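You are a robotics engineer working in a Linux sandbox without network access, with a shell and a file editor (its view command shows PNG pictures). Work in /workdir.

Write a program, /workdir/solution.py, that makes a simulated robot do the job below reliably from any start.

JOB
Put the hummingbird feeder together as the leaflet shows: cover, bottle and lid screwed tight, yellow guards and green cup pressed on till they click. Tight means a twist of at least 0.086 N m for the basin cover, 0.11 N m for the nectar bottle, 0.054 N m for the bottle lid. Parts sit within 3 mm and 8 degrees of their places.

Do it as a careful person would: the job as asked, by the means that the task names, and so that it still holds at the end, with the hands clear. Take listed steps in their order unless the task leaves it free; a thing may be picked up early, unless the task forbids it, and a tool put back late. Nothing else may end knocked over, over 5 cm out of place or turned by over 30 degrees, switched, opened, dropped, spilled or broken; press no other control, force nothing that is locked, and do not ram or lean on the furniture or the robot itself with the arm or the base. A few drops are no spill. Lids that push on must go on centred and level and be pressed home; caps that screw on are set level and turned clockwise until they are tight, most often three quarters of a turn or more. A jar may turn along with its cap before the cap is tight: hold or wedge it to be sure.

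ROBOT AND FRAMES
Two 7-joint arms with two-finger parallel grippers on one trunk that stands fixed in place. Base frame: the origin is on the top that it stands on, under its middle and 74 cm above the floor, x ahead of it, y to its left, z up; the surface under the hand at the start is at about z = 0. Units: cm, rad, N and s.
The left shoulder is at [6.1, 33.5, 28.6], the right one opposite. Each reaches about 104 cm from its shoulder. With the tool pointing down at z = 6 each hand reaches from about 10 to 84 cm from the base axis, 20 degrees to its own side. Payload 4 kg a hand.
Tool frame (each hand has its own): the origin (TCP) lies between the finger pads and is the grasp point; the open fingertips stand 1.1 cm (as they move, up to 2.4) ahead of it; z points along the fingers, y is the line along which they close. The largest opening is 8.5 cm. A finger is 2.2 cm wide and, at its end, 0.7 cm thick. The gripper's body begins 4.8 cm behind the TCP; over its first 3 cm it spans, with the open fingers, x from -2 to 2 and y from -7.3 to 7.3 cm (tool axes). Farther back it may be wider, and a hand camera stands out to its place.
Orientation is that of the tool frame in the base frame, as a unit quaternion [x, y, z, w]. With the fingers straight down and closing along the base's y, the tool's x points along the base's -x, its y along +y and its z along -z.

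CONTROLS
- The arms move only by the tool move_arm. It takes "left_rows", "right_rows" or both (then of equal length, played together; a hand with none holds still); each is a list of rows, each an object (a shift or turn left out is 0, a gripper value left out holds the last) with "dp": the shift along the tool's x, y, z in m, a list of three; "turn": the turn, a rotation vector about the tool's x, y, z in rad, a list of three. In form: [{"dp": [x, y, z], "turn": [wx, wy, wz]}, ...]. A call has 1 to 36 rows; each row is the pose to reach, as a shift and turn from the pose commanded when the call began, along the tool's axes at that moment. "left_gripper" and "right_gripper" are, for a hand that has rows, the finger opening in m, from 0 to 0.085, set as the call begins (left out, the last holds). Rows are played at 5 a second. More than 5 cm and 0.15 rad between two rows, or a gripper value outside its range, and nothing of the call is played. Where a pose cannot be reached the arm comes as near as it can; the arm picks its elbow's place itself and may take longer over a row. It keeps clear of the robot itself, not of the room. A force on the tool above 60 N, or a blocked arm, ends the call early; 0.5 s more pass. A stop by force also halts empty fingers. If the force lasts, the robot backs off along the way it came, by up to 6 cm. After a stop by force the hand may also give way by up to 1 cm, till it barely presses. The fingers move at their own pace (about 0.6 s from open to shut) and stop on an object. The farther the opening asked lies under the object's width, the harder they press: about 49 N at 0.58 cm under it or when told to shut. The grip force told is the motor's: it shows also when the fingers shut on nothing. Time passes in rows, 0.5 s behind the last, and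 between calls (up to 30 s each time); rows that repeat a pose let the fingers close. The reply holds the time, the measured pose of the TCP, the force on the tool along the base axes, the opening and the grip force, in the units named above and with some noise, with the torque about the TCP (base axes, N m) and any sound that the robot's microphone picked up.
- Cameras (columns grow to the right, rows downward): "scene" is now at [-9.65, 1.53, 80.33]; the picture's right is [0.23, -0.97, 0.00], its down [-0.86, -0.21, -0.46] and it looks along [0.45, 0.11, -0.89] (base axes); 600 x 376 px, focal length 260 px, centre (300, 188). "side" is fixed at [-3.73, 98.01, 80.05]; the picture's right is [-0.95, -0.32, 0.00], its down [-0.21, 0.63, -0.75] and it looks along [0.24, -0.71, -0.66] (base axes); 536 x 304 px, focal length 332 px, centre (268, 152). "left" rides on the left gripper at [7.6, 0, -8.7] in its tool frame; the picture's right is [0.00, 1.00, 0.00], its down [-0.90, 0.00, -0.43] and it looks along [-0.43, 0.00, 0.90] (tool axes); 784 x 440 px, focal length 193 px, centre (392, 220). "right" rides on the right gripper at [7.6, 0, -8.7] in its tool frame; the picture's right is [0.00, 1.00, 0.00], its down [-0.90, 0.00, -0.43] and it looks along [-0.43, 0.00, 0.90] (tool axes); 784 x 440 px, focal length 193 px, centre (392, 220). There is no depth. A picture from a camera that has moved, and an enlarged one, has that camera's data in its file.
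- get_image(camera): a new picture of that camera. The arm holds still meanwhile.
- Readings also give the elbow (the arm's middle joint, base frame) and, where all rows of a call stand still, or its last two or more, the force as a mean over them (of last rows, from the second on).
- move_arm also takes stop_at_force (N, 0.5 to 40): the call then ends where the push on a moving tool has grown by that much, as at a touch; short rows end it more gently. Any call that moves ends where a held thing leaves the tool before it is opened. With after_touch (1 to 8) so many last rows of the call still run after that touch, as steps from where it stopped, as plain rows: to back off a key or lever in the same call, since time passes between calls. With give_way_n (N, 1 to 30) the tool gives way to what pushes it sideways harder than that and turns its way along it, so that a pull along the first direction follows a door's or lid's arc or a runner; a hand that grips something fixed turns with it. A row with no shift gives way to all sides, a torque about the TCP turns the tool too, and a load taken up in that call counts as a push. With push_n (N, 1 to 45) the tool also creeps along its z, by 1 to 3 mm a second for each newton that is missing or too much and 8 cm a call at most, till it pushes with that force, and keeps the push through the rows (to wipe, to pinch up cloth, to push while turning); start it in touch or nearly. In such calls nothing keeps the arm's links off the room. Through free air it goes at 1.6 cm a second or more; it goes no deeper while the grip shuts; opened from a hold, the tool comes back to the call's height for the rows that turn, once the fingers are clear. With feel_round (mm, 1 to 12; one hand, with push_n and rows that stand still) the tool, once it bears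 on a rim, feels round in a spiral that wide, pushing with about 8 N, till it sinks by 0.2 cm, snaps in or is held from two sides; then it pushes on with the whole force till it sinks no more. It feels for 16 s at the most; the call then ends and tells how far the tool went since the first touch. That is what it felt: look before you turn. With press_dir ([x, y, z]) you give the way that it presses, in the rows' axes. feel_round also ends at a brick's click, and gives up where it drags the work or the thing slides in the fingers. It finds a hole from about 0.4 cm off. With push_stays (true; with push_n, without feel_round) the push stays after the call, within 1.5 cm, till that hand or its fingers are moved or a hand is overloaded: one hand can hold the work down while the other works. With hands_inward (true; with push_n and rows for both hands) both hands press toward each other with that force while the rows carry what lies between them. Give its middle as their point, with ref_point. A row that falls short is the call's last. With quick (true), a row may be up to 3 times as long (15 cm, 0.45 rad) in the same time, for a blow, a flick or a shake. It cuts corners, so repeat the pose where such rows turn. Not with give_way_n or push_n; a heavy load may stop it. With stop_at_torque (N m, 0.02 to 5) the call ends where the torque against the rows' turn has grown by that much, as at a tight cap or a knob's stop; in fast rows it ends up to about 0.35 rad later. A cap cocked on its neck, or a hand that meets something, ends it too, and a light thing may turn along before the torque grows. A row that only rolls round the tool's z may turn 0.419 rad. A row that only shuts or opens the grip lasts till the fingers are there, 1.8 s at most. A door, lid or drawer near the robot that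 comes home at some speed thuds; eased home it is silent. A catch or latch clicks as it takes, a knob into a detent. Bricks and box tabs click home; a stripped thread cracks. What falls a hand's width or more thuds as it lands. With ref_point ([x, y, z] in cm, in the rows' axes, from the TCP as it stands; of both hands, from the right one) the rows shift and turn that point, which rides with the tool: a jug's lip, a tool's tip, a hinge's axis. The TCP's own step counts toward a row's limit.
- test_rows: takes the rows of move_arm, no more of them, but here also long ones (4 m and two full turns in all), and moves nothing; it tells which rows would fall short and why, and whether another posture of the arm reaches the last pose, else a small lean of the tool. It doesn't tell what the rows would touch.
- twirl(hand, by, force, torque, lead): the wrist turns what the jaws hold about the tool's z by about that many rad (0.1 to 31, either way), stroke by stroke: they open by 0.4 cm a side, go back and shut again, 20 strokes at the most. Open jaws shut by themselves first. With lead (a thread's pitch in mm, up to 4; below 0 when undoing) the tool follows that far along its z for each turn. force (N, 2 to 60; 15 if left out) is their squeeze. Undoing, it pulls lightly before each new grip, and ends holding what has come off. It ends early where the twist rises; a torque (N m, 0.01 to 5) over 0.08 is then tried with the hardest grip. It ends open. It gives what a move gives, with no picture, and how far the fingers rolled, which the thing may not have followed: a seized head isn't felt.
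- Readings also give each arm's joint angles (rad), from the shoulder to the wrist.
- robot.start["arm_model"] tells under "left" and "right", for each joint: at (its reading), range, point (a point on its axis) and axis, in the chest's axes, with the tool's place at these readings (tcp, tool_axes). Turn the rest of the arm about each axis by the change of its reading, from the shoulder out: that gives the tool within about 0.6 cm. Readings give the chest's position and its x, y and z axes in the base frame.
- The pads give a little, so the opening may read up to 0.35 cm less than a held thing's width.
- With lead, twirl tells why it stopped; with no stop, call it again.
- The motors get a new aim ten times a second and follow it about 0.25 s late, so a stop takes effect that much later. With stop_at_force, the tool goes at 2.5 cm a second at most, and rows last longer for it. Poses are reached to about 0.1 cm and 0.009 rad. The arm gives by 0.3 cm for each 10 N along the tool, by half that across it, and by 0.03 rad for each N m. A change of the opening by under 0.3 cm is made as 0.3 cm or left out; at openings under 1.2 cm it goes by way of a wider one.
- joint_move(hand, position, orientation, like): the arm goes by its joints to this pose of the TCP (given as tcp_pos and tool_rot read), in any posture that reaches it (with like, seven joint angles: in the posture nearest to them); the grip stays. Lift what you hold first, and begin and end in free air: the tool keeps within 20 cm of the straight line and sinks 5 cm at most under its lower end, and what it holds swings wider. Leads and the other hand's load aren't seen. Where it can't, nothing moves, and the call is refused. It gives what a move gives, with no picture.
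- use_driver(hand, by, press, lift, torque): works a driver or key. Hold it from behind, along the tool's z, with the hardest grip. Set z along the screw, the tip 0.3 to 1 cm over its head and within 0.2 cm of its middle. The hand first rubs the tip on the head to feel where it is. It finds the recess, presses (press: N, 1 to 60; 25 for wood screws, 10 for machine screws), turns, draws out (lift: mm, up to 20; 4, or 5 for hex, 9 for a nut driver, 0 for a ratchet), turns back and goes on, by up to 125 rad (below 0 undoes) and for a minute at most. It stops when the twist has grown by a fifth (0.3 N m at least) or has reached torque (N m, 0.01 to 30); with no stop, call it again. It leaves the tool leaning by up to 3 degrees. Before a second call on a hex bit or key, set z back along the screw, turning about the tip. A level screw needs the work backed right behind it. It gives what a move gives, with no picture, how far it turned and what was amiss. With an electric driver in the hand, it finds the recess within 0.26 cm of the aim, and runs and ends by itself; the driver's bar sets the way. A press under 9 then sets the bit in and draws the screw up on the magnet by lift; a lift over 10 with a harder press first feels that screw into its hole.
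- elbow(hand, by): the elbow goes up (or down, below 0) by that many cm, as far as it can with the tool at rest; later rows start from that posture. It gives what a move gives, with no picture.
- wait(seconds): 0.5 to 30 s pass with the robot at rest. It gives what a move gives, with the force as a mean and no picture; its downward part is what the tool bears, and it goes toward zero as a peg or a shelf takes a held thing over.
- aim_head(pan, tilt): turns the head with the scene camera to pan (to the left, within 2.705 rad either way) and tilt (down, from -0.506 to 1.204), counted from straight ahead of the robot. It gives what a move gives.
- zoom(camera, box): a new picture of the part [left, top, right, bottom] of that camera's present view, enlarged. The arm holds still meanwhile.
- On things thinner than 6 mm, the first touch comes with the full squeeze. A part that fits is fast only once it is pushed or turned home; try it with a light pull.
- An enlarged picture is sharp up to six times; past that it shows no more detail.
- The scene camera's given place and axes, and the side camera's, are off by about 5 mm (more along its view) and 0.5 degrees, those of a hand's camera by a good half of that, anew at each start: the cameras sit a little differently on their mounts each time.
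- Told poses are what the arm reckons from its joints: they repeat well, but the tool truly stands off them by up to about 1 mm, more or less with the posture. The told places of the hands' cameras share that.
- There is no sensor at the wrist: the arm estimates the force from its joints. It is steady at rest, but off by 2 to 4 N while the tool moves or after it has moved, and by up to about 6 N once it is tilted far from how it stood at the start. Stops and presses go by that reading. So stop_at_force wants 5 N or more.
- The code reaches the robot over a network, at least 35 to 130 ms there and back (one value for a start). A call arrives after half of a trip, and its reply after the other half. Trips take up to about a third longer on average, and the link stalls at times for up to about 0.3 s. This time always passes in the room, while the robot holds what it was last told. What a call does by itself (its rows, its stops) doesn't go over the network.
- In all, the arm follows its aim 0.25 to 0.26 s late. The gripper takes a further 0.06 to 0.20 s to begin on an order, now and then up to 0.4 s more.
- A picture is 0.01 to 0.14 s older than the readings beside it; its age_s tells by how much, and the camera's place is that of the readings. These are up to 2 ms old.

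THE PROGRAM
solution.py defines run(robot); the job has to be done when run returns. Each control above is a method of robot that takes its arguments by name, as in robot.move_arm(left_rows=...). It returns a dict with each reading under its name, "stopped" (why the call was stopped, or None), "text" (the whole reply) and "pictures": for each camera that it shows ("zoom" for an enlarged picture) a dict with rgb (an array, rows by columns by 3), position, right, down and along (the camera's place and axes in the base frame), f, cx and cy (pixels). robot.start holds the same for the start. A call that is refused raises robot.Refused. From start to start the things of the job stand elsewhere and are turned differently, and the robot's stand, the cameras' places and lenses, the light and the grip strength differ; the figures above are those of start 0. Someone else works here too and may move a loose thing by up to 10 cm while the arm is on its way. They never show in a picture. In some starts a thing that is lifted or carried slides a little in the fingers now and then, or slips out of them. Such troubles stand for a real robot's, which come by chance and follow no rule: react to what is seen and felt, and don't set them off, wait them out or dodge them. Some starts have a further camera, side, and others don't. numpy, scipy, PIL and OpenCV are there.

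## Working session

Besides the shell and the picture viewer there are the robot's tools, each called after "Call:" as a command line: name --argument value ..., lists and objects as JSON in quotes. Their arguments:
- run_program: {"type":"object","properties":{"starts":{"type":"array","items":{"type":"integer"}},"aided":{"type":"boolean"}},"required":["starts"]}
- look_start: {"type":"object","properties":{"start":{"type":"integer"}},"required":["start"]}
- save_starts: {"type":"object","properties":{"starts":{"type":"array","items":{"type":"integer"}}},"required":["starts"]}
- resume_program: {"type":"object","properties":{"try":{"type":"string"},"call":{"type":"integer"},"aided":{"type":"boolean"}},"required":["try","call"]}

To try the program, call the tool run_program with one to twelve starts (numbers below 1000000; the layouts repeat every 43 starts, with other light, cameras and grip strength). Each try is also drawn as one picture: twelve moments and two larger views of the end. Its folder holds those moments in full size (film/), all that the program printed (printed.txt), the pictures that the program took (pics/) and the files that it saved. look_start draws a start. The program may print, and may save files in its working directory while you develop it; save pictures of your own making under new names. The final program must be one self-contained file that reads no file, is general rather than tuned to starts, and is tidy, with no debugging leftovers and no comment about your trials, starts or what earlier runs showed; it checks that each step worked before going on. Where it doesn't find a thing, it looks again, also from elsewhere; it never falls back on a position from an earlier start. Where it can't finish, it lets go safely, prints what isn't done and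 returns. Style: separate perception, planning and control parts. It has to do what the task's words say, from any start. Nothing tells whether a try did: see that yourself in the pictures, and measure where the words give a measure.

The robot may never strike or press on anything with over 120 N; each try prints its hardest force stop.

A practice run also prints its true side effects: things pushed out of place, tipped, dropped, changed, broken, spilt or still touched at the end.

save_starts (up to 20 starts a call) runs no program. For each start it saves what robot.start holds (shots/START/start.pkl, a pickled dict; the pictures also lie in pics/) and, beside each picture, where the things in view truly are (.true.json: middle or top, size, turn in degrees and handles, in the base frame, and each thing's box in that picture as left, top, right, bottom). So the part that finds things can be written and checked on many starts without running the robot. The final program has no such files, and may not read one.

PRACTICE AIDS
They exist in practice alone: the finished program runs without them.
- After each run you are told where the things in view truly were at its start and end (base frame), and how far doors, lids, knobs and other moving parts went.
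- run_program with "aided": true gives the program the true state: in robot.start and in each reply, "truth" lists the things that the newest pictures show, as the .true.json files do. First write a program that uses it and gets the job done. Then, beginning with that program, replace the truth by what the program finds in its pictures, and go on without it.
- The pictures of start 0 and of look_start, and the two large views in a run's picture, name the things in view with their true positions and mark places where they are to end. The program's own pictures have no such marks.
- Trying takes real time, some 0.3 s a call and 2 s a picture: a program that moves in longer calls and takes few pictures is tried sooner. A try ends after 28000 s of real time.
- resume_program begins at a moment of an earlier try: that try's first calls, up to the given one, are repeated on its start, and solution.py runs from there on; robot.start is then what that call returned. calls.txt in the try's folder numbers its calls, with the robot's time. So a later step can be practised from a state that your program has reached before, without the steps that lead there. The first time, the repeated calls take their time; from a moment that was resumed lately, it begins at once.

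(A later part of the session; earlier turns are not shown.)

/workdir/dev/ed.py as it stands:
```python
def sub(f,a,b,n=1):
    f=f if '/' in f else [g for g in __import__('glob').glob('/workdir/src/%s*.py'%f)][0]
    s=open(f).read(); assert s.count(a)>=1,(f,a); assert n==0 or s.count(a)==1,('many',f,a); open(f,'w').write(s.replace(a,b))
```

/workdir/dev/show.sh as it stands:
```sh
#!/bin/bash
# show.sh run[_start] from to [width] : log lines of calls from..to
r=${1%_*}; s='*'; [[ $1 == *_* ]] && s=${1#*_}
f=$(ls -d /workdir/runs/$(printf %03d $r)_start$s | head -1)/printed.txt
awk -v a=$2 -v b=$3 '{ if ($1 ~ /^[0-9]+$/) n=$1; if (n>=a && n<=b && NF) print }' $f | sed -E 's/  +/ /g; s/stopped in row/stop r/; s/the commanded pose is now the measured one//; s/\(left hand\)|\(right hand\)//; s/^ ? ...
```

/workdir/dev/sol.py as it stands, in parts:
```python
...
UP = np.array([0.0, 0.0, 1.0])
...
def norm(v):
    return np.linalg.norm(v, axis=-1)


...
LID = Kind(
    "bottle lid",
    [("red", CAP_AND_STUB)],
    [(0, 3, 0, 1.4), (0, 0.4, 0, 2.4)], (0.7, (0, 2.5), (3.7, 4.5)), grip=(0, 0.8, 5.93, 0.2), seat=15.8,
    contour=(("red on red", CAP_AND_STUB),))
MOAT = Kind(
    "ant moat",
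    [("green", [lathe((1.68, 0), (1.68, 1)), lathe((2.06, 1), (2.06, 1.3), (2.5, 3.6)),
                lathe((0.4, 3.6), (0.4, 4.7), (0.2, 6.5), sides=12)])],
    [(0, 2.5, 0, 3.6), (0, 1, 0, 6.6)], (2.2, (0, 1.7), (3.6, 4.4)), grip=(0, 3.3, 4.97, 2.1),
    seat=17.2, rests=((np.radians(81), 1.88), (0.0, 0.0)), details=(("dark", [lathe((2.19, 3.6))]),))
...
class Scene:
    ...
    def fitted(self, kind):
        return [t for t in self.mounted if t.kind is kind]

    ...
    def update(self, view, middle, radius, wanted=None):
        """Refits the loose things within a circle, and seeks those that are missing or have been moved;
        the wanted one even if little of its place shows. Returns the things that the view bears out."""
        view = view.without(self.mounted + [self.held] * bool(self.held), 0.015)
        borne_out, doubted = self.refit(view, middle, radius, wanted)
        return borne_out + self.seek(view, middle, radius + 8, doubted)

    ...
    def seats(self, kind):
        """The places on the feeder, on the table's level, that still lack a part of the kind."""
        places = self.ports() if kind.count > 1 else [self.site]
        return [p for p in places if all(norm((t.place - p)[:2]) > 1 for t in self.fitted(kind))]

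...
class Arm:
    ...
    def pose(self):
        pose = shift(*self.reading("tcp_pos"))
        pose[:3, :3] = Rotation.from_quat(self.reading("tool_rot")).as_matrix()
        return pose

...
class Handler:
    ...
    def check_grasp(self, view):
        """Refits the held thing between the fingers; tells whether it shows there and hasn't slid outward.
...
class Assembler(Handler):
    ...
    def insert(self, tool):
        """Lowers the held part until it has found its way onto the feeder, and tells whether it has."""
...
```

View /workdir/view/m.png

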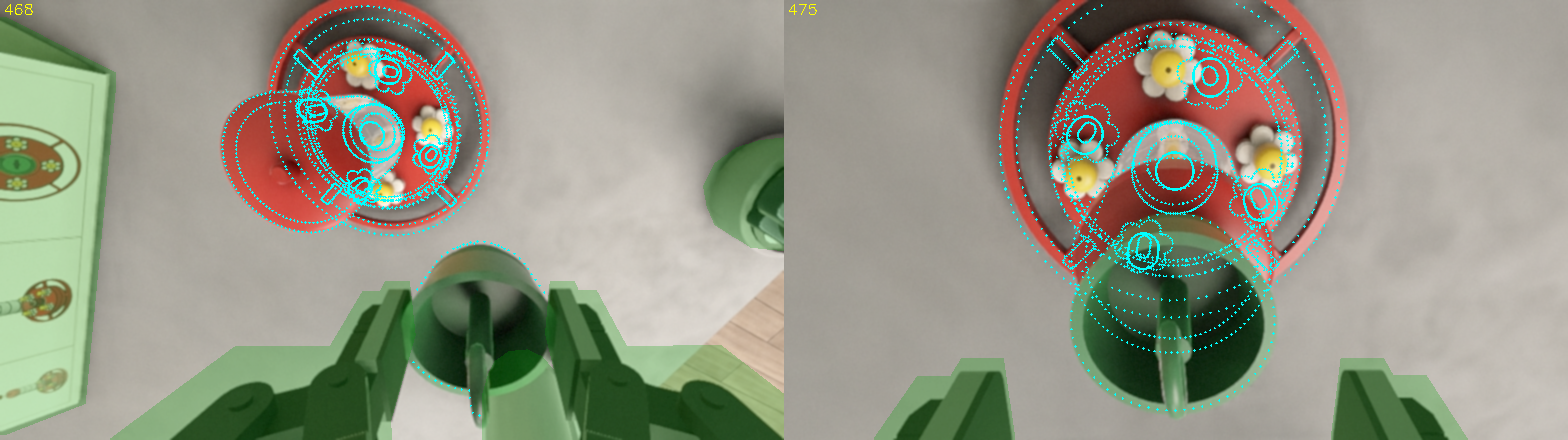

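```bash
cd /workdir && dev/show.sh 69_128 462 482 190; echo ------; dev/show.sh 69_130 462 492 190
```

```text
462 . r J [4.96,-9.01,22.01] F [-0.1,2.0,-0.1] Tz 0.27 w 6.44 g 0.2 
464 . r J [29.83,-9.06,21.98] F [0.0,0.3,-0.2] Tz 0.05 w 6.44 g 0.0 
465 < likely_spots [[21.0,-12.3,2.2],[38.9,-0.2,1.9]] 
466 . r J [32.73,-7.91,76.09] F [0.9,1.5,-0.6] Tz -0.1 w 6.4 g 0.1 
467 . l J [30.89,-12.27,14.59] F [1.2,0.6,-0.3] Tz 0.15 w 4.48 g 0.1 
469 . l J [16.02,-3.58,14.62] F [0.6,-0.3,-0.3] Tz -0.12 w 4.48 g 0.1 
470 < examine moat [ 21.34 -13.5 ] z1.88 y-95 t81.0 s0.42 TRUE [21.3,-13.4] y-171.0 t81 z[-0.9,5.7] 
471 . l J [38.86,9.65,14.33] F [0.4,0.2,0.2] Tz -0.02 w 4.48 g 0.1 
473 . l J [30.19,-5.14,14.31] F [1.0,0.3,-1.3] Tz 0.03 w 4.48 g 0.0 
474 < examine moat [39.56 0.67] z2.87 y-53 t125.2 s0.12 TRUE [21.3,-13.4] y-171.0 t81 z[-0.9,5.7] 
474 !! TROUBLE track_down the ant moat is not where it was
474 > empty_hand
474 > mount ant moat
474 > search ant moat
475 . l J [42.61,32.92,76.1] F [-1.6,0.7,0.0] Tz 0.0 w 4.48 g 0.0 
------
462 . r 2r {gripper: 0.0637} [49.01,-20.22,22.12] F [-2.1,-0.2,-1.8] Tz 0.1 w 6.44 g 0.0 
463 . r J [48.96,-20.27,29.13] F [-1.1,0.0,-0.3] Tz 0.05 w 6.44 g 0.1 
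464 . r J [52.89,-3.92,9.56] F [-1.1,-2.1,0.4] Tz -0.02 w 6.44 g 0.0 
464 > confirm moat [51.94 -3.87] z1.88 y-1 t81.0 s1.05 TRUE [52.3,-3.9] y-120.0 t81 z[-1.1,6.0]
465 < update 
 moat [52.18 -3.97] z1.88 y-1 t81.0 s1.05 TRUE [52.3,-3.9] y-120.0 t81 z[-1.1,6.0] missing [] 
465 < next_move Move(right c3.4 lean66 goal [52. -2. 0.]) (1.2s cpu)
465 > close_on moat [52.18 -3.97] z1.88 y-1 t81.0 s1.05 TRUE [52.3,-3.9] y-120.0 t81 z[-1.1,6.0] P([-0.18 0. 3.38] y-0)
466 . r 1r [53.15,-3.99,9.55] F [-1.5,-1.1,0.0] Tz 0.01 w 6.44 g 0.1 
467 . r 11r {saf: 12} [52.43,-4.0,4.23] F [-1.2,-1.0,-0.3] Tz 0.14 w 6.44 g 0.1 
468 . r 5r {saf: 10} [52.21,-3.89,2.66] F [-1.1,-1.3,-0.6] Tz 0.1 w 6.44 g 0.0 
469 . r 6r {gripper: 0.0407} [52.3,-3.93,2.65] F [-1.3,-0.8,-0.6] Tz 0.06 w 4.8 g 28.7 
470 . r 6r [53.16,-4.0,9.6] F [-0.8,0.0,-0.3] Tz 0.1 w 4.76 g 28.2 
470 > set_down P([52. -2. 0.] y-60)
471 . r J [53.15,-4.0,12.59] F [-1.4,-0.8,-2.0] Tz 0.09 w 4.76 g 28.0 
472 . r J [50.22,0.96,8.43] F [-1.3,0.6,-0.1] Tz 0.16 w 4.76 g 27.9 
473 < fit_held moat [50.34 0.75] z5.00 y-60 t0.2 s0.00 TRUE [51.2,-0.8] y138.0 t32 z[3.0,12.1] in tool [-3.03 -0.01 1.62] was [-3.06 -0.01 1.62] rot [ 0. 0. -0.] 
473 < fit_held moat [50.8 -0.06] z5.05 y-60 t0.2 s0.38 TRUE [51.2,-0.8] y138.0 t32 z[3.0,12.1] in tool [-2.6 0. 2.46] was [-3.06 -0.01 1.62] rot [ 0.05 0.32 -0. ] 
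473 < update [] missing [] 
474 . r 2r [51.98,-1.79,7.26] F [-0.8,0.9,1.6] Tz 0.15 w 4.76 g 27.7 
475 . r 11r {saf: 8.0} [51.89,-1.72,4.53] F [0.0,1.2,1.5] Tz -0.02 w 4.76 g 28.3 stop r 10 : the force on the tool changed by as much as was asked; the commanded pose now lies on the rows li
476 . r 4r {saf: 8.0} [51.88,-1.69,4.53] F [-0.6,1.1,2.0] Tz 0.07 w 4.76 g 28.0 stop r 3 : the force on the tool changed by as much as was asked; the commanded pose now lies on the rows line
477 . r 2r [51.88,-1.85,8.31] F [-1.3,2.1,0.1] Tz -0.05 w 4.76 g 28.0 
477 !! TROUBLE set_down something is in the way of the ant moat
477 > empty_hand
477 > set_down P([50. 0. 0.] y-60)
478 . r J [48.25,3.01,8.38] F [-0.4,0.7,0.3] Tz 0.08 w 4.76 g 28.1 
479 < fit_held moat [48.37 2.8 ] z4.95 y-60 t0.2 s0.00 TRUE [49.3,1.2] y138.0 t33 z[2.9,12.1] in tool [-3.03 -0.01 1.62] was [-3.06 -0.01 1.62] rot [ 0. -0. -0.] 
479 < fit_held moat [48.82 2.01] z5.01 y-60 t0.5 s0.39 TRUE [49.3,1.2] y138.0 t33 z[2.9,12.1] in tool [-2.61 0. 2.45] was [-3.06 -0.01 1.62] rot [ 0.04 0.34 -0. ] 
479 < update [] missing [] 
480 . r 2r [49.92,0.18,7.27] F [-1.8,1.7,1.8] Tz 0.23 w 4.76 g 27.8 
481 . r 11r {saf: 8.0} [49.87,0.2,4.54] F [-1.1,0.8,2.8] Tz 0.03 w 4.76 g 27.6 stop r 10 : the force on the tool changed by as much as was asked; the commanded pose now lies on the rows line
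482 . r 4r {saf: 8.0} [49.85,0.21,4.53] F [-1.0,1.4,2.6] Tz -0.02 w 4.76 g 28.0 stop r 3 : the force on the tool changed by as much as was asked; the commanded pose now lies on the rows line
483 . r 2r [49.97,0.16,8.3] F [-0.3,1.6,0.0] Tz 0.04 w 4.76 g 28.1 
483 !! TROUBLE set_down something is in the way of the ant moat
483 > empty_hand
483 > set_down P([48. 2. 0.] y-30)
484 . r J [44.98,3.79,8.44] F [-0.4,1.2,0.8] Tz -0.02 w 4.76 g 27.7 
485 < fit_held moat [45.23 3.64] z5.11 y-30 t0.2 s0.04 TRUE [46.7,2.7] y168.0 t33 z[3.0,12.2] in tool [-2.93 -0.01 1.62] was [-3.06 -0.01 1.62] rot [ 0.01 -0.03 -0. ] 
485 < fit_held moat [45.97 3.19] z5.06 y-30 t0.4 s0.36 TRUE [46.7,2.7] y168.0 t33 z[3.0,12.2] in tool [-2.61 0.01 2.45] was [-3.06 -0.01 1.62] rot [ 0.06 0.2 -0. ] 
485 < update [] missing [] 
486 . r 2r [47.79,2.0,7.26] F [-1.5,0.5,1.2] Tz 0.15 w 4.76 g 28.1 
487 . r 11r {saf: 8.0} [47.8,2.1,4.55] F [-1.5,1.7,2.5] Tz -0.09 w 4.76 g 28.2 stop r 10 : the force on the tool changed by as much as was asked; the commanded pose now lies on the rows line
488 . r 4r {saf: 8.0} [47.8,2.12,4.55] F [-0.7,2.5,1.5] Tz -0.17 w 4.76 g 27.6 stop r 3 : the force on the tool changed by as much as was asked; the commanded pose now lies on the rows line,
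489 . r 2r [47.79,2.09,8.23] F [-0.8,1.4,-0.9] Tz -0.17 w 4.08 g 0.0 stop r 2 : the held thing left the tool; 
489 !! TROUBLE set_down what the right hand held slipped out of it
489 > empty_hand
490 . r 3r {gripper: 0.0637} [47.8,2.1,8.23] F [-0.9,1.4,-0.9] Tz -0.16 w 6.4 g 0.0 
491 . r 3r [46.07,3.08,11.28] F [-1.1,1.0,-1.1] Tz -0.14 w 6.4 g 0.1 
491 > track_down moat [47.99 1.97] z4.77 y-30 t0.4 s1.05 TRUE [52.0,-0.5] y176.0 t0 z[0.0,6.6]
492 . r J [32.77,-7.88,76.07] F [-1.4,0.1,-2.2] Tz -0.02 w 6.4 g 0.0 
```

```bash
cd /workdir && python3 dev/replay.py 69_130 3 0.7 465 473 479 2>&1 | tail -5; grep -n "def fit_held" -A48 src/30_vision.py
```

```text
293:def fit_held(view, kind, tool, grasp, opening, slide=0.06):
294-    """Fits a part between the fingers; grasp is the tool's pose in the part's frame, as far as known,
295-    and slide is how far the part may be off along the fingers."""
296-    layers, pose = [*kind.layers, *kind.details], tool @ inverse(grasp)
297-    if kind is SEAL:
298-        squeeze = inverse(pose) @ tool @ np.diag([1, opening / (2 * kind.radius), 1, 1]) @ inverse(tool) @ pose
299-        layers = [(tone, [apply(squeeze, piece) for piece in pieces]) for tone, pieces in layers]
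300-    size = max(kind.radius, kind.height / 2)
301-    spread = (0.3, 0.04, slide, 0.003 * size, 0.008 * size, 0.02 * bool(kind.period))
302-    fit = fit_outline([view], layers, pose, tool @ shift(z=tip_reach(opening) - 0.6), spread, 0.5 + slide / 2)
303-    return Thing(kind, fit.pose, fit.score(0.25))
304-
305-
306-def fit_pads(view, tool, opening):
307-    """How far the fingers show off the tool's pose, in the tool frame; None if they don't show clearly."""
308-    pose = tool
309-    for reach in (0.8, 0.3):
310-        fit = fit_outline([view], [("dark", pad_linings(opening))], pose, tool, (0.5, 0.5, 0.5, 0, 0, 0), reach)
311-        pose = fit.pose
312-    return (inverse(tool) @ pose)[:3, 3] if fit.support[0] > 0.8 else None
313-
314-
315-def fit_any_turn(view, kind, spot, tilt, height, yaw=0.0):
316-    """Fits a resting part that has its blob near the spot and may be turned any way from the yaw."""
317-    lying = tilt > 0.3
318-    if kind.period and not lying:
319-        pose = standing(spot, yaw, height)
320-        spot = fit_outline([view], kind.layers[:1], pose, pose, (5, 5, 0, 0, 0, 0), 0.8).pose[:3, 3]
321-    turns = np.arange(0, 2 * np.pi, 0.2) if lying else np.arange(0, kind.period + 0.01, 0.07) - kind.period / 2
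322-    poses = [standing(spot, yaw + by, height) @ shift(x=-kind.blob[0] * np.sin(tilt)) @ turn(y=tilt) for by in turns]
323-    layers = kind.layers if lying else [*kind.layers[1:], *kind.marks] or kind.layers
324-    matches = [outline_match(view, layers, pose, 0.5 if lying else 0.15) for pose in poses]
325-    poses = [poses[i] for i in np.argsort(matches)[-3 if lying else -1:]]
326-    if kind is BLOCK:
327-        return best_of(fit_resting(view, kind, poses[0] @ turn(z=by), 0.8) for by in (0, np.pi / 2))
328-    return best_of(fit_resting(view, kind, pose, 0.8 if lying or not kind.period else 0.35) for pose in poses)
329-
330-
331-def detect(view, kind, middle, radius, allowed, yaw=0.0):
332-    """Parts of a kind that may rest within a circle, at spots that are allowed, best first."""
333-    found = []
334-    for tilt, height in kind.rests:
335-        level = height + kind.blob[0] * np.cos(tilt)
336-        responses = [blob_response(view, kind, level, middle, radius)]
337-        if kind is BOTTLE:
338-            responses += [blob_response(view, kind, level + 1.5, middle, radius) if tilt else glass_response(view, middle, radius)]
339-        for spots in [peaks(*response) for response in responses]:
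340-            found += [fit_any_turn(view, kind, spot, tilt, height, yaw) for spot in spots[allowed(spots)][:2 * kind.count + 2]]
341-    return sorted(found, key=lambda thing: -thing.score)
```

View /workdir/view/m.png

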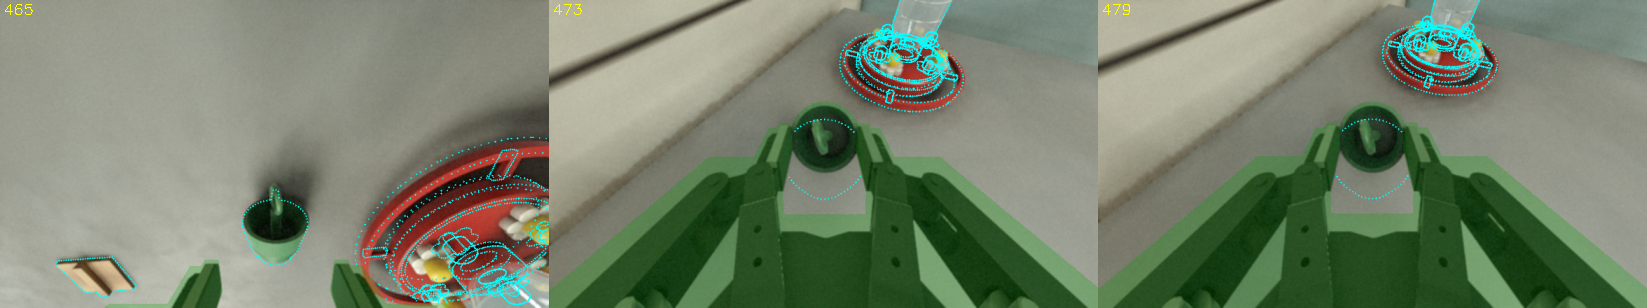

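```bash
cd /workdir && cp -r src dev/bak/src_069 && cat > /tmp/e.py <<'EOF'
import sys; sys.path.insert(0,"dev")
from ed import sub
sub('35', '''        """Whether a thing sits in one of the places that lack it."""
        off = min(norm((thing.place - place)[:2]) for place in self.seats(thing.kind))
        return off < 0.35 and abs(''', '''        """Whether a thing sits in one of the places that lack it. The one atop the tower is known less well."""
        off = min(norm((thing.place - place)[:2]) for place in self.seats(thing.kind))
        return off < (0.9 if self.tower else 0.35) and abs(''')
sub('35', '''            spots = np.vstack([first, spots[norm((spots - first)[:, :2]) > 1]])
''', '''            spots = np.vstack([first, spots[norm((spots - first)[:, :2]) > 1]])
        if kind is MOAT and self.fitted(LID) and norm(middle - self.site) < 3:
            spots = np.vstack([self.site + (kind.seat + kind.blob[0]) * UP, spots])
''')
sub('55', '''        """Sets the held thing down on the table in the goal pose."""''',
 '''        """Sets the held thing down on the table in the goal pose; if it has tipped in the fingers, as it comes."""''')
sub('55', '''        self.check_grasp(view)
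        self.scene.update(view, goal[:3, 3], 14)''', '''        as_taken = self.check_grasp(view)
        self.scene.update(view, goal[:3, 3], 14)''')
sub('55', '''thing.kind)) @ tool) > 1.2:''', '''thing.kind)) @ tool) > 1.2 and as_taken:''')
EOF
python3 /tmp/e.py && cat src/45_planner.py
```

```text
# ======================================================================================
# Planning: grasps, places and routes
# ======================================================================================

# The trunk as capsules: foot, plate, pole and head.
TRUNK = [((0, 0, 0), (0, 0, 2), 5.0), ((-9, 0, 9.5), (4.5, 0, 9.5), 3.6), ((0, 0, 11), (-15, 0, 70), 1.8),
         ((-14, 0, 78), (-14, 0, 81), 8.0)]
# Joint angles, signs aside, with which an arm stands folded above its base, and its turn inward.
PARK = np.array([0.0, 0.05, 0.0, 0.4, 0.0, 1.95, 0.0])
PARK_TURN = {"left": 0.0, "right": 0.75}
SWIVELS = (0.0, -0.6, 0.6)
JOINT_SWEEPS = np.array([1.0, 1.0, 0.6, 0.8, 0.3, 0.3, 0.15])
LOOK_GAP = 1.5
# A grasp costs this much only where the arm has already been held up or the fingers have often missed.
HOPELESS = 12.0
PUSH_OPENING, PUSH_LENGTH, PUSH_GAP = 4.0, 7.0, 0.9
# Opened this wide, the fingers pass between the seal and the guards.
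SEAL_RELEASE = 4.5
TOPPLING_TILT = np.radians(70)
LEANS = np.radians([0, 15, -15, 30, -30, 45, -45, 55, -55, 65, -65])


@dataclass
class Move:
    """A way to take a thing. The grasp is the tool's pose in the thing's frame; goal is the
    pose in which to set it down, or None if it can go straight onto the feeder."""
    hand: str
    grasp: np.ndarray
    cost: float
    goal: np.ndarray = None


@dataclass
class Fitting:
    """How a part goes onto the feeder; heights are those of its underside.

    rim: where it first meets the feeder. landing: how low it gets once it has found its way.
    aside: how far it is held back and to one side, so that the camera sees past it.
    feel: how widely it may feel round for its way, in mm. thread: the turn that screws it home.
    press: the opening with which the fingertips press it till it clicks, and the height of that face on it.
    """
    rim: float
    landing: float
    aside: tuple
    feel: float = 0.0
    thread: float = 0.0
    press: tuple = ()

    def lookout(self, tools):
        """The poses from which to look at the seat, for tool poses over it at the table's level."""
        return shift(z=self.rim + LOOK_GAP) @ tools @ shift(-self.aside[0], self.aside[1])


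FITTINGS = {
    RING: Fitting(3.45, 1.6, (7, 0)),
    COVER: Fitting(3.45, 2.97, (9, 0), feel=3, thread=2 * np.pi),
    FLOWER: Fitting(5.4, 3.8, (2.2, 0), feel=4),
    GUARD: Fitting(5.4, 4.7, (1.5, 0), feel=2, press=(0.0, 1.4)),
    SEAL: Fitting(5.5, 3.8, (4, 0)),
    BOTTLE: Fitting(5.5, 5.0, (12, 0), feel=2, thread=4 * np.pi),
    LID: Fitting(16.7, 16.1, (6, 0), thread=2 * np.pi),
    MOAT: Fitting(18.2, 17.3, (4, 8), press=(3.9, 3.6)),
}


def over_seat(seat, grasp, yaw):
    """The upright tool pose that has the held thing's origin at the seat."""
    tool = pointing_down(seat, yaw)
    return tool @ shift(*-inverse(grasp)[:3, 3])


def opening_for(kind):
    """The opening with which the fingers pass over a part."""
    return 4.9 if kind is SEAL else kind.grip[2] + float(np.clip(0.3 * kind.grip[2], 0.85, 1.4))


def width_of(kind, grasp):
    """How wide a part is between the fingers."""
    return kind.height if abs(grasp[2, 1]) > 0.7 else kind.grip[2]


def grasp_pose(point, floor, width, yaw, lean):
    """The tool pose whose pads hold the point and stay above the floor."""
    height, sine, cosine = point[2] - floor, abs(np.sin(lean)), np.cos(lean)
    aside = min(PAD_HALF_WIDTH, (height + 0.4 * sine) / (sine + cosine)) if lean else PAD_HALF_WIDTH
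    depth = min((height - (aside - 0.2) * sine) / cosine, 1.9)
    pose = pointing_down(point, yaw, lean)
    return pose @ shift(x=-np.sign(lean) * (PAD_HALF_WIDTH - aside), z=depth - tip_reach(width))


def margins(thing):
    """By how much the fingertips may stay higher than usual, to pass over what a stray part lies against."""
    return np.arange(0, min(thing.kind.height / 2, 0.7), 0.3) if thing.astray else np.zeros(1)


def end_grasps(thing, scene):
    """The fingers pass over the end that is up."""
    kind, pose = thing.kind, thing.pose
    radius, height, width, floor = kind.grip
    if pose[2, 2] < 0:
        pose, height, floor = pose @ upside_down(kind), kind.height - height, max(kind.height - height - 0.7, 0)
    yaws = np.arange(24) * np.pi / 12
    if kind is FLOWER:
        yaws = yaws[::4]
    elif kind is RING:
        yaws = yaws[np.abs(wrap(yaws, np.pi / 2)) > 0.4]
    elif kind is SEAL and not thing.astray and thing.place[2] > 1 and scene.loose(BLOCK):
        yaws = yaw_of(scene.loose(BLOCK)[0].pose) - yaw_of(pose) + np.array([-0.5, 0.5]) * np.pi
    # The fingertips would ride up on the thin seal unless they bear on the table as they shut.
    floors = max(floor, (-0.2 if kind is SEAL else 0.05) - pose[2, 3]) + margins(thing)
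    return [pose @ grasp_pose(height * UP + radius * heading(yaw + side * np.pi / 2), lowest, width, yaw, lean)
            for yaw in yaws for side in ((-1, 1) if radius else (1,)) for lean in LEANS for lowest in floors]


def side_grasps(thing):
    """The fingers close across the axis, or also along it on a guard, which is as long as it is wide.
    Round a thick part they may be rolled to one side."""
    kind, axis = thing.kind, thing.pose[:3, 2]
    _, height, width, _ = kind.grip
    tools = []
    for station in {BOTTLE: (9.7, 8.2, 6.3, 4.4), GUARD: (0.95,)}.get(kind, (min(height, kind.height / 2),)):
        point = thing.place + station * axis
        for roll in (0.0, -0.3, 0.3) if width > 4 else (0.0,):
            floor = max(point[2] - kind.radius, 0) + 0.15 + (opening_for(kind) / 2 + 0.9) * abs(roll)
            rolled = shift(*point) @ turn(*roll * axis) @ shift(*-point)
            tools += [rolled @ grasp_pose(point, floor + higher, width, azimuth(axis) + yaw, lean)
                      for yaw in (0, np.pi) for lean in LEANS for higher in margins(thing)[:2]]
    if kind is GUARD:
        tools += [grasp_pose(thing.middle, thing.middle[2] - 0.6 + higher, width, azimuth(axis) + yaw, lean)
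                  for yaw in (-np.pi / 2, np.pi / 2) for lean in LEANS for higher in margins(thing)[:2]]
    return tools


def face_grasps(thing):
    """The fingers take a flat part that stands on edge by its faces, near the top."""
    kind, axis = thing.kind, thing.pose[:3, 2]
    frame = shift(*thing.middle) @ turn(z=azimuth(axis)) @ turn(y=-np.arcsin(axis[2]))
    return [frame @ grasp_pose((kind.radius - 0.5) * UP, kind.radius - depth, kind.height, yaw, lean)
            for yaw in (-np.pi / 2, np.pi / 2) for lean in LEANS[:7] for depth in (1.2, 0.8)]


def grasps(thing, scene):
    """All ways to hold a thing, as tool poses."""
    level = abs(thing.pose[2, 2])
    tools = (end_grasps(thing, scene) if level > 0.5 else []) + (side_grasps(thing) if level < 0.9 else [])
    return np.array(tools + (face_grasps(thing) if level < 0.75 and thing.kind in (FLOWER, SEAL) else []))


def laid_down(kind, grasp):
    """The attitude in which a held thing lies on its side with the tool as nearly upright as can be.
    A flat one is set on its edge with a lean."""
    tilt, height = (TOPPLING_TILT, kind.radius * np.sin(TOPPLING_TILT)) if kind.two_sided else kind.on_side
    downward = grasp[:3, 2] + 0.01 * grasp[:3, 0]
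    return shift(z=height) @ turn(y=tilt) @ turn(z=-azimuth(downward))


def end_pose(kind, goal):
    """How a part comes to lie that is let go in the goal pose."""
    return standing(goal[:3, 3], yaw_of(goal)) if kind.two_sided else goal


def finger_lift(tool, kind):
    """How much higher than this pose the tool has to stay to keep its fingertips off the table."""
    spheres = finger_spheres(kind.grip[2])
    return max(0.05 - (apply(tool, spheres[:, :3])[:, 2] - spheres[:, 3]).min(), 0.0)


def lets_down(tool, kind):
    """Whether a part can be set down on the table with the tool in this pose."""
    return lean_of(tool) < np.radians(76) and abs(tool[2, 1]) < 0.35 and finger_lift(tool, kind) < 0.9


def lean_of(tools):
    return np.arccos(np.clip(-tools[..., 2, 2], -1, 1))


def backed_off(tools, rise):
    """Tool poses raised along the way by which they are approached."""
    way = UP - tools[..., :3, 2]
    raised = tools.copy()
    raised[..., :3, 3] += rise * way / way[..., 2:]
    return raised


def hover_height(thing):
    """How far above its grasp the hand waits for a last look at a thing."""
    return 6.0 if thing.upright else 7.0


def grow_route(start, goal, aims, advance):
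    """Grows trees of postures from both ends toward the aims until they meet. Returns the corners of that way, or None."""
    trees = [[start]], [[goal]]
    for number, aim in enumerate(aims):
        for tree in trees[::1 if number % 2 else -1]:
            branch = tree[np.argmin(norm((np.array([way[-1] for way in tree]) - aim) * JOINT_SWEEPS))]
            aim = advance(branch[-1], aim)
            tree.append(branch + [aim])
        if trees[0][-1][-1] is trees[1][-1][-1]:
            corners, ahead = [start], trees[0][-1][1:] + trees[1][-1][-2::-1]
            while ahead:
                skipped = max(i for i, via in enumerate(ahead) if not i or advance(corners[-1], via) is via)
                corners, ahead = corners + [ahead[skipped]], ahead[skipped + 1:]
            return corners[1:]
    return None


class Planner:
    """Chooses among poses by reach and by room. It reads the arms' postures but moves nothing."""

    def __init__(self, scene, arms):
        self.scene, self.arms = scene, arms
        self.misses, self.nudges = [], []
        self.parked = {hand: arms[hand].kinematics.capsules(self.park_posture(hand)) for hand in HANDS}

    def park_posture(self, hand):
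        return self.arms[hand].kinematics.signs * (PARK + np.eye(7)[0] * PARK_TURN[hand])

    def gaps(self, hand, q, opening, load=None, target=None):
        """For each posture, the least room around the arm.

        load: points of what the hand holds, in the tool frame.
        target: the thing that it takes or sets down, so that fingers and load may be on the table.
        """
        kinematics = self.arms[hand].kinematics
        tools, joints, _ = kinematics.forward(q)
        front = finger_spheres(opening)
        if target is not None and opening > target.kind.grip[2]:
            front = np.vstack([front, finger_spheres(target.kind.grip[2])])
        if load is not None:
            front = np.vstack([front, np.pad(load, ((0, 0), (0, 1)))])
        local = np.vstack([front, hand_spheres(opening)])
        along = np.linspace(0, 1, 6)[:, None]
        links = [joints[:, None, a] * (1 - along) + joints[:, None, b] * along for a, b in ((1, 3), (3, 5))]
        centres = np.concatenate([apply(tools, local[:, :3]), links[0][:, 2:], links[1][:, 1:]], axis=1)
        radii = np.append(local[:, 3], np.full(9, LINK_RADIUS))
        is_front = np.arange(len(radii)) < len(front)

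        room = np.minimum(self.scene.leaflet_distance(centres) - 1.5, self.scene.wall_distance(centres))
        for a, b, radius in TRUNK + self.parked[HANDS[hand == "left"]]:
            room = np.minimum(room, segment_distance(centres, np.array(a), np.array(b)) - radius - 0.8)
        base = segment_distance(centres[:, :len(local)], kinematics.shoulder * (1, 1, 0), kinematics.shoulder + 8 * UP)
        room[:, :len(local)] = np.minimum(room[:, :len(local)], base - LINK_RADIUS - 0.8)
        on_table = is_front & (centres[..., 2] - radii > -0.3) & (target is not None)
        room = np.minimum(room, np.where(on_table, np.inf, centres[..., 2]))
        for thing in self.scene.obstacles() + self.scene.pegs():
            near = norm(centres - thing.middle) - radii < thing.kind.radius + thing.kind.height / 2 + 4
            near &= ~(is_front & (thing is target))
            room[near] = np.minimum(room[near], thing.distance(centres[near]))
        return (room - radii).min(axis=1)

    def assess(self, hand, stages, opening, load=None, target=None, least=0.15):
        """Postures and costs for candidates that each pass through several tool poses.

        stages: stacks of poses, one for each stage; the postures are those of the first.
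        """
        kinematics = self.arms[hand].kinematics
        postures, costs = np.zeros((len(stages[0]), 7)), np.full(len(stages[0]), np.inf)
        for swivel in SWIVELS:
            wrist = stages[0][:, :3, 3] - kinematics.hand * stages[0][:, :3, 2] - kinematics.shoulder
            chosen = np.flatnonzero((costs > 3 * abs(swivel)) & (np.abs(norm(wrist) - 48) < 27))
            if not len(chosen):
                continue
            q, first, cost = kinematics.seed(stages[0][chosen], swivel), None, np.zeros(len(chosen))
            for poses in stages:
                q, reached = kinematics.refine(q, poses[chosen])
                room, slack = self.gaps(hand, q, opening, load, target), kinematics.slack(q)
                strain = 0.8 * np.maximum(2.5 - room, 0) + 5 * np.maximum(0.3 - slack, 0)
                strain += 4 * np.maximum(0.35 - np.abs(q[:, 5]), 0)
                for bump in self.arms[hand].bumps:
                    strain += 40 * np.maximum(0.4 - np.abs(q - bump)[:, :4].max(axis=1), 0)
                cost = np.maximum(cost, np.where(reached & (slack > 0.07) & (room > least), strain, np.inf))
                first = q if first is None else first
            better = cost + 3 * abs(swivel) < costs[chosen]
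            postures[chosen[better]], costs[chosen[better]] = first[better], cost[better] + 3 * abs(swivel)
        return postures, costs

    def effort(self, hand, postures):
        """A small cost for how far the joints have to go."""
        return 0.35 * np.abs(postures - self.arms[hand].joints).max(axis=-1)

    def cheapest(self, stages, opening, extra=0.0, target=None):
        """The hand and the number of the candidate that passes through the stages best, or None."""
        costs = []
        for hand in HANDS:
            postures, strain = self.assess(hand, stages, opening, target=target)
            costs.append(strain + self.effort(hand, postures) + extra)
        side, number = np.unravel_index(np.argmin(costs), np.shape(costs))
        return (HANDS[side], number) if np.isfinite(np.min(costs)) else None

    def takes(self, thing, hands, upright_tool=False):
        """The feasible ways to take a thing, best first."""
        tools = grasps(thing, self.scene)
        if upright_tool:
            tools = tools[lean_of(inverse(thing.pose) @ tools) < 0.01]
        if not len(tools):
            return []
        moves, extra = [], 1.5 * lean_of(tools) + 8 * np.abs(tools[:, 2, 1])
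        for miss in inverse(np.reshape(self.misses, (-1, 1, 4, 4))) @ tools:
            extra += 2 * ((norm(miss[:, :3, 3]) < 1.2) & (np.abs(miss[:, 1, 1]) > 0.96))
        for hand in hands:
            stages = [backed_off(tools, share * hover_height(thing)) for share in (1, 0.4, 0)]
            postures, costs = self.assess(hand, stages, opening_for(thing.kind), None, thing, -0.1 if thing.astray else 0.15)
            costs += self.effort(hand, postures) + extra
< truncated lines 304-335 >
...ts, [basin])[0] > 8)
        return spots, np.where(fits, cost, np.inf)

    @property
    def site_hands(self):
        """The hands that can work on the feeder."""
        if not self.scene.mounted:
            return HANDS
        off = {hand: abs(self.reach(hand, self.scene.site) - 46.5) for hand in HANDS}
        return [hand for hand in HANDS if off[hand] <= max(18, min(off.values()))]

    def clear_basin(self, basin):
        """A move that brings the basin to a better site, or None."""
        spots, costs = self.sites(basin)
        takes, better = self.takes(basin, HANDS, upright_tool=True), costs < costs[0]
        moves = [move for hand in HANDS for take in [take for take in takes if take.hand == hand][:2]
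                 for move in self.set_downs(basin, take, np.eye(4), spots[better], 2 * costs[better])[:1]]
        return min(moves, key=lambda move: move.cost, default=None)

    def set_downs(self, thing, move, attitude, spots=None, spot_costs=0.0, most=300):
        """Moves that set a thing down in an attitude, turned any way, at handy spots; best first."""
        kind, kinematics = thing.kind, self.arms[move.hand].kinematics
        lying, lift = tilt_of(attitude) > 0.3, finger_lift(attitude @ move.grasp, kind)
        if not lets_down(attitude @ move.grasp, kind):
            return []
        if spots is None:
            extent = np.hypot(kind.radius, kind.height / 2) if lying else kind.radius
            spots = self.spots(extent + 6)
            room = np.minimum(*self.floor_room(spots, [thing])) - extent
            if lying:
                handy = np.min([np.abs(self.reach(hand, spots) - 48) for hand in HANDS], axis=0) - 8
            else:
                handy = np.min([np.abs(self.reach(hand, spots) - 47) for hand in self.site_hands], axis=0) - 17
            spot_costs = 0.6 * np.maximum(6 - room, 0) + np.maximum(handy, 0) + 0.02 * norm(spots - thing.middle)
            spot_costs += 0.2 * np.maximum(10 - spots[:, 0], 0)
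            spots, spot_costs = spots[room > 1.2], spot_costs[room > 1.2]
        centred = shift(*-(attitude[:3, 2] * kind.height / 2 + attitude[:3, 3]) * (1, 1, 0)) @ attitude
        goals = np.array([turn(z=yaw) @ centred for yaw in np.arange(12) * np.pi / 6])[None].repeat(len(spots), 0)
        goals[..., :3, 3] += spots[:, None]
        costs = (np.zeros((12, len(spots))) + spot_costs).T.ravel()
        goals = goals.reshape(-1, 4, 4)
        tools = shift(z=lift) @ goals @ move.grasp
        wrist = tools[:, :3, 3] - kinematics.hand * tools[:, :3, 2]
        usable = (self.reach(move.hand, wrist) > 24) & (norm(wrist - kinematics.shoulder) < 70)
        usable = np.flatnonzero(usable & (self.scene.wall_distance(wrist) > LINK_RADIUS))
        chosen = usable[np.argsort(costs[usable], kind="stable")[:2 * most]]
        chosen = chosen[::max(1, len(chosen) // most)]
        if not len(chosen):
            return []
        stages = [backed_off(tools[chosen], rise) for rise in (5, 0)]
        _, strain = self.assess(move.hand, stages, opening_for(kind), target=thing)
        total = move.cost + strain + costs[chosen] + 1.5 * lean_of(tools[chosen]) + 3 * lift
        return [Move(move.hand, move.grasp, total[i], goals[chosen[i]])
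                for i in np.argsort(total) if np.isfinite(total[i])]

    def shifts(self, thing, stand_up):
        """Moves that set a thing down in various other places, standing or on its side; best first."""
        def attitude(move):
            return np.eye(4) if stand_up else laid_down(thing.kind, move.grasp)

        def awkwardness(move):
            tool = attitude(move) @ move.grasp
            if not lets_down(tool, thing.kind):
                return np.inf
            return 2.5 * lean_of(tool) + 3 * finger_lift(tool, thing.kind) - 0.4 * stand_up * move.grasp[2, 3]

        takes = sorted(self.takes(thing, HANDS), key=lambda move: move.cost + awkwardness(move))
        moves, distinct = [], []
        for hand in HANDS:
            for move in [move for move in takes if move.hand == hand][:3]:
                moves += self.set_downs(thing, move, attitude(move))[:60]
        for move in sorted(moves, key=lambda move: move.cost + 0.8 * awkwardness(move)):
            if all(norm(move.goal[:3, 3] - other.goal[:3, 3]) + 8 * norm(move.goal[:3, 2] - other.goal[:3, 2]) > 7
                   for other in distinct):
                distinct.append(move)
        return distinct

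    def next_move(self, thing, depth=3):
        """The first move of the shortest chain that ends with the thing upright under an upright
        tool of a hand that works at the site, or None."""
        for steps in range(depth):
            move = self.chain(thing, steps)
            if move:
                return move
        return None

    def chain(self, thing, steps):
        if not steps:
            return next(iter(self.takes(thing, self.site_hands, upright_tool=True)), None)
        now = thing.pose
        for move in self.shifts(thing, stand_up=thing.upright or steps == 1)[:8]:
            thing.pose = end_pose(thing.kind, move.goal)
            leads_on = self.chain(thing, steps - 1)
            thing.pose = now
            if leads_on:
                return move
        return None

    def hindrance(self, thing):
        """The nearest loose part without which a thing could be taken, or None."""
        things = self.scene.things
        near = [t for kind in KINDS if kind not in (BLOCK, SEAL) for t in self.scene.loose(kind)
                if t is not thing and t.floor_distance(thing.middle) < thing.kind.radius + 9]
        for other in sorted(near, key=lambda t: t.floor_distance(thing.middle)):
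            self.scene.things = [t for t in things if t is not other]
            freed = self.takes(thing, HANDS)
            self.scene.things = things
            if freed:
                return other
        return None

    def removal(self, thing):
        """A move that sets a thing down somewhere else, or None."""
        return next(iter(self.shifts(thing, True) or self.shifts(thing, False)), None)

    def feeder_push(self, thing):
        """A hand, its tool's pose at the perch ring and the push that takes the feeder away
        from a thing that lies too close to it; or None."""
        site = self.scene.site
        if not self.scene.fitted(COVER) or thing.middle[2] > RING.seat + 0.5 or thing.floor_distance(site) > RING.radius + 4:
            return None
        yaws = azimuth(site - thing.middle) + np.linspace(-1.1, 1.1, 9)
        ways = np.array([heading(yaw) for yaw in yaws])
        starts = np.array([pointing_down(site - (RING.radius + PAD_HALF_WIDTH + PUSH_GAP) * way + (1.85 + tip_reach(PUSH_OPENING)) * UP, yaw)
                           for way, yaw in zip(ways, yaws)])
        goals = site + PUSH_LENGTH * ways
        room, fixed_room = self.floor_room(goals, self.scene.mounted + [thing])
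        crowding = np.maximum(12 - room, 0) + 2 * np.maximum(12 - fixed_room, 0) - 0.7 * thing.floor_distance(goals)
        crowding += 2 * np.maximum(self.scene.outside(goals) + 12, 0)
        crowding += np.maximum(np.min([np.abs(self.reach(hand, goals) - 46.5) for hand in HANDS], axis=0) - 16, 0)
        choice = self.cheapest([shift(z=5) @ starts, starts], PUSH_OPENING, crowding)
        return choice and (choice[0], starts[choice[1]], (PUSH_LENGTH + PUSH_GAP) * ways[choice[1]])

    def nudge(self, thing):
        """A hand, the pose of its shut fingers beside a thing that can't be taken, and the push that
        brings the thing more into the open; or None."""
        surface, size = apply(thing.pose, thing.kind.surface), max(thing.kind.radius, thing.kind.height / 2)
        low, top = max(surface[:, 2].min(), 0), min(surface[:, 2].max(), thing.middle[2] + 2)
        starts, pushes, costs = [], [], []
        for way in map(heading, np.arange(12) * np.pi / 6):
            behind = ((thing.middle - surface) @ way).max() + PAD_HALF_WIDTH + PUSH_GAP / 2
            passed = thing.middle * (1, 1, 0) + np.outer(np.linspace(2, PUSH_LENGTH, 3), way)
            room = np.min([*self.floor_room(passed, [thing]), -self.scene.outside(passed)], axis=0)
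            far = max(min(self.reach(hand, passed[-1]) for hand in HANDS) - 55, 0)
            crowding = np.maximum(size + 8 - room, 0).mean() + far + 3 * sum(way @ old > 0.9 for old in self.nudges[-3:])
            for share, yaw, lean in product((0.3, 0.65), np.arange(8) * np.pi / 4, (0, -0.5, 0.5, -0.9, 0.9)):
                tip = (thing.middle - behind * way) * (1, 1, 0) + (low + share * (top - low) + abs(lean)) * UP
                starts.append(pointing_down(tip, azimuth(way) + yaw, lean) @ shift(z=-tip_reach(0)))
                pushes.append((behind + PUSH_LENGTH - size) * way)
                costs.append(crowding + 2 * share + 2 * abs(lean) + 0.5 * abs(np.sin(yaw)) + 2 * abs(np.sin(2 * yaw)))
        starts, sweeps = np.array(starts), np.array([shift(*push / 3) for push in pushes])
        stages = [backed_off(starts, 5)] + [np.linalg.matrix_power(sweeps, thirds) @ starts for thirds in range(4)]
        choice = self.cheapest(stages, 0.0, np.array(costs), thing)
        return choice and (choice[0], starts[choice[1]], pushes[choice[1]])

    def levelling(self, seal):
        """For a seal that hangs aslant on the neck: a hand, the pose in which it takes the seal by its sides,
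        and that in which it has laid it level with the low side drawn against the neck; or None."""
        tilt, high = tilt_of(seal.pose), -unit(seal.pose[:3, 2] * (1, 1, 0))
        level = self.scene.site + 0.2 * high + (FITTINGS[SEAL].rim - 0.2) * UP
        motion = shift(*level) @ turn(*tilt * np.cross(UP, high)) @ shift(*-seal.middle)
        ways = np.array(list(product((1, -1), (0, -0.3, 0.3), np.arange(5) / 4)))
        tools = np.array([pointing_down(seal.middle, azimuth(side * high) + skew, side * share * tilt)
                          for side, skew, share in ways]) @ shift(z=0.5 - tip_reach(2 * SEAL.radius))
        stages = [shift(z=rise) @ poses for rise, poses in ((4, tools), (2, tools), (2, motion @ tools))]
        choice = self.cheapest(stages, SEAL_RELEASE, 10 * np.abs(ways[:, 1]) + 4 * np.abs(ways[:, 2] - 0.5))
        return choice and (choice[0], tools[choice[1]], motion @ tools[choice[1]])

    def posture_for(self, hand, pose, opening, load=None):
        """The best posture for a tool pose, or None."""
        postures, costs = self.assess(hand, [pose[None]], opening, load, least=-0.3)
        return postures[0] if np.isfinite(costs[0]) else None

    def viewpoint(self, place):
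        """The hand and the tool's pose from which a camera best looks down on a place, or None."""
        poses = np.array([pointing_down(place + rise * UP, yaw) @ shift(x=-6) for rise in (10, 18, 28)
                          for yaw in np.arange(12) * np.pi / 6])
        choice = self.cheapest([poses], FULL_OPENING, 0.1 * poses[:, 2, 3])
        return choice and (choice[0], poses[choice[1]])

    def viewpoint_pair(self, place, least_rise):
        """A hand and two poses of its tool from which the camera looks down on a place from either side, or None."""
        ways = np.array(list(product(least_rise + np.array([0, 5, 12]), np.arange(12) * np.pi / 6, (0, -0.45, 0.45, -0.8))))
        pairs = [np.array([pointing_down(place, yaw, lean) @ shift(-5, side * 0.4 * (rise + 9), -rise)
                           for rise, yaw, lean in ways]) for side in (-1, 1)]
        choice = self.cheapest(pairs, FULL_OPENING, 0.2 * ways[:, 0] + 7 * np.abs(ways[:, 2]))
        return choice and (choice[0], [poses[choice[1]] for poses in pairs])

    def delivery(self, hand, thing, grasp, seats, fitting, opening):
        """The tool's pose with the thing over one of the seats, at the table's level, or None."""
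        kind, kinematics = thing.kind, self.arms[hand].kinematics
        middle = self.scene.site
        tools, extra = [], []
        for seat in seats:
            yaws = np.arange(24) * np.pi / 12
            if kind.count > 1:
                yaws = azimuth(middle - seat) + np.array([0, -0.3, 0.3, np.pi, np.pi - 0.3, np.pi + 0.3])
            elif kind is SEAL:
                yaws = azimuth(self.scene.ports()[0] - middle) + (np.arange(4) + 0.5) * np.pi / 2
            tools += [over_seat(seat, grasp, yaw) for yaw in yaws]
            extra += [0.6 * (1 - heading(yaw) @ unit((middle - seat) * (1, 1, 0))) * (kind.count > 1) for yaw in yaws]
        tools = np.array(tools)
        stages = [fitting.lookout(tools), shift(z=fitting.rim + LOOK_GAP) @ tools]
        postures, costs = self.assess(hand, stages, opening, apply(inverse(grasp), kind.surface))
        seated, reached = kinematics.refine(postures, shift(z=kind.seat) @ tools)
        costs += np.where(reached & (kinematics.slack(seated) > 0.07), 0, np.inf) + extra + self.effort(hand, postures)
        if fitting.thread:
            costs += 1.5 * np.maximum(3.8 - kinematics.roll_room(seated, 1), 0)
            costs += 1.5 * np.maximum(0.8 - kinematics.roll_room(seated, -1), 0)
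        return tools[np.argmin(costs)] if np.isfinite(costs.min()) else None

    def route(self, hand, goal, opening, load=None):
        """Postures by which an arm gets from where it is to the goal posture, or None."""
        kinematics, start = self.arms[hand].kinematics, self.arms[hand].joints
        ends = np.array([start, goal])
        room = self.gaps(hand, ends, opening, load)

        def advance(a, b):
            """The last posture with room enough on the straight way from a to b."""
            path = np.linspace(a, b, 3 + int(np.abs(b - a).max() / 0.04))
            needed = np.minimum(2.0, (room - 0.25 + 4 * np.abs(path[:, None] - ends).max(axis=2)).min(axis=1))
            blocked = np.flatnonzero(self.gaps(hand, path, opening, load) < needed)
            return path[max(blocked[0] - 2, 0)] if len(blocked) else b

        tools = kinematics.forward(ends)[0]
        inward = unit((kinematics.shoulder - tools[:, :3, 3]) * (1, 1, 0))
        options = [[]]
        for rise, back in ((3, 0), (7, 0), (13, 0), (22, 0), (7, 10), (15, 10), (25, 15), (35, 10)):
            raised = tools.copy()
            raised[:, :3, 3] += rise * UP + back * inward
            vias, reached = kinematics.refine(ends, raised, rounds=8)
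            vias = list(vias[reached & (kinematics.slack(vias) > 0.03)])
            options += [[via] for via in vias] + [vias] * (len(vias) == 2)
        for vias in options:
            if all(advance(a, b) is b for a, b in zip([start, *vias], [*vias, goal])):
                return [*vias, goal]
        usual = np.array([start, goal, self.park_posture(hand)])
        aims = np.random.uniform(usual.min(axis=0) - 0.6, usual.max(axis=0) + 0.6, (1500, 7))
        aims = aims[(kinematics.slack(aims) > 0.1) & (kinematics.forward(aims)[0][:, 2, 3] > 12)]
        return grow_route(start, goal, aims[:500], advance)
```

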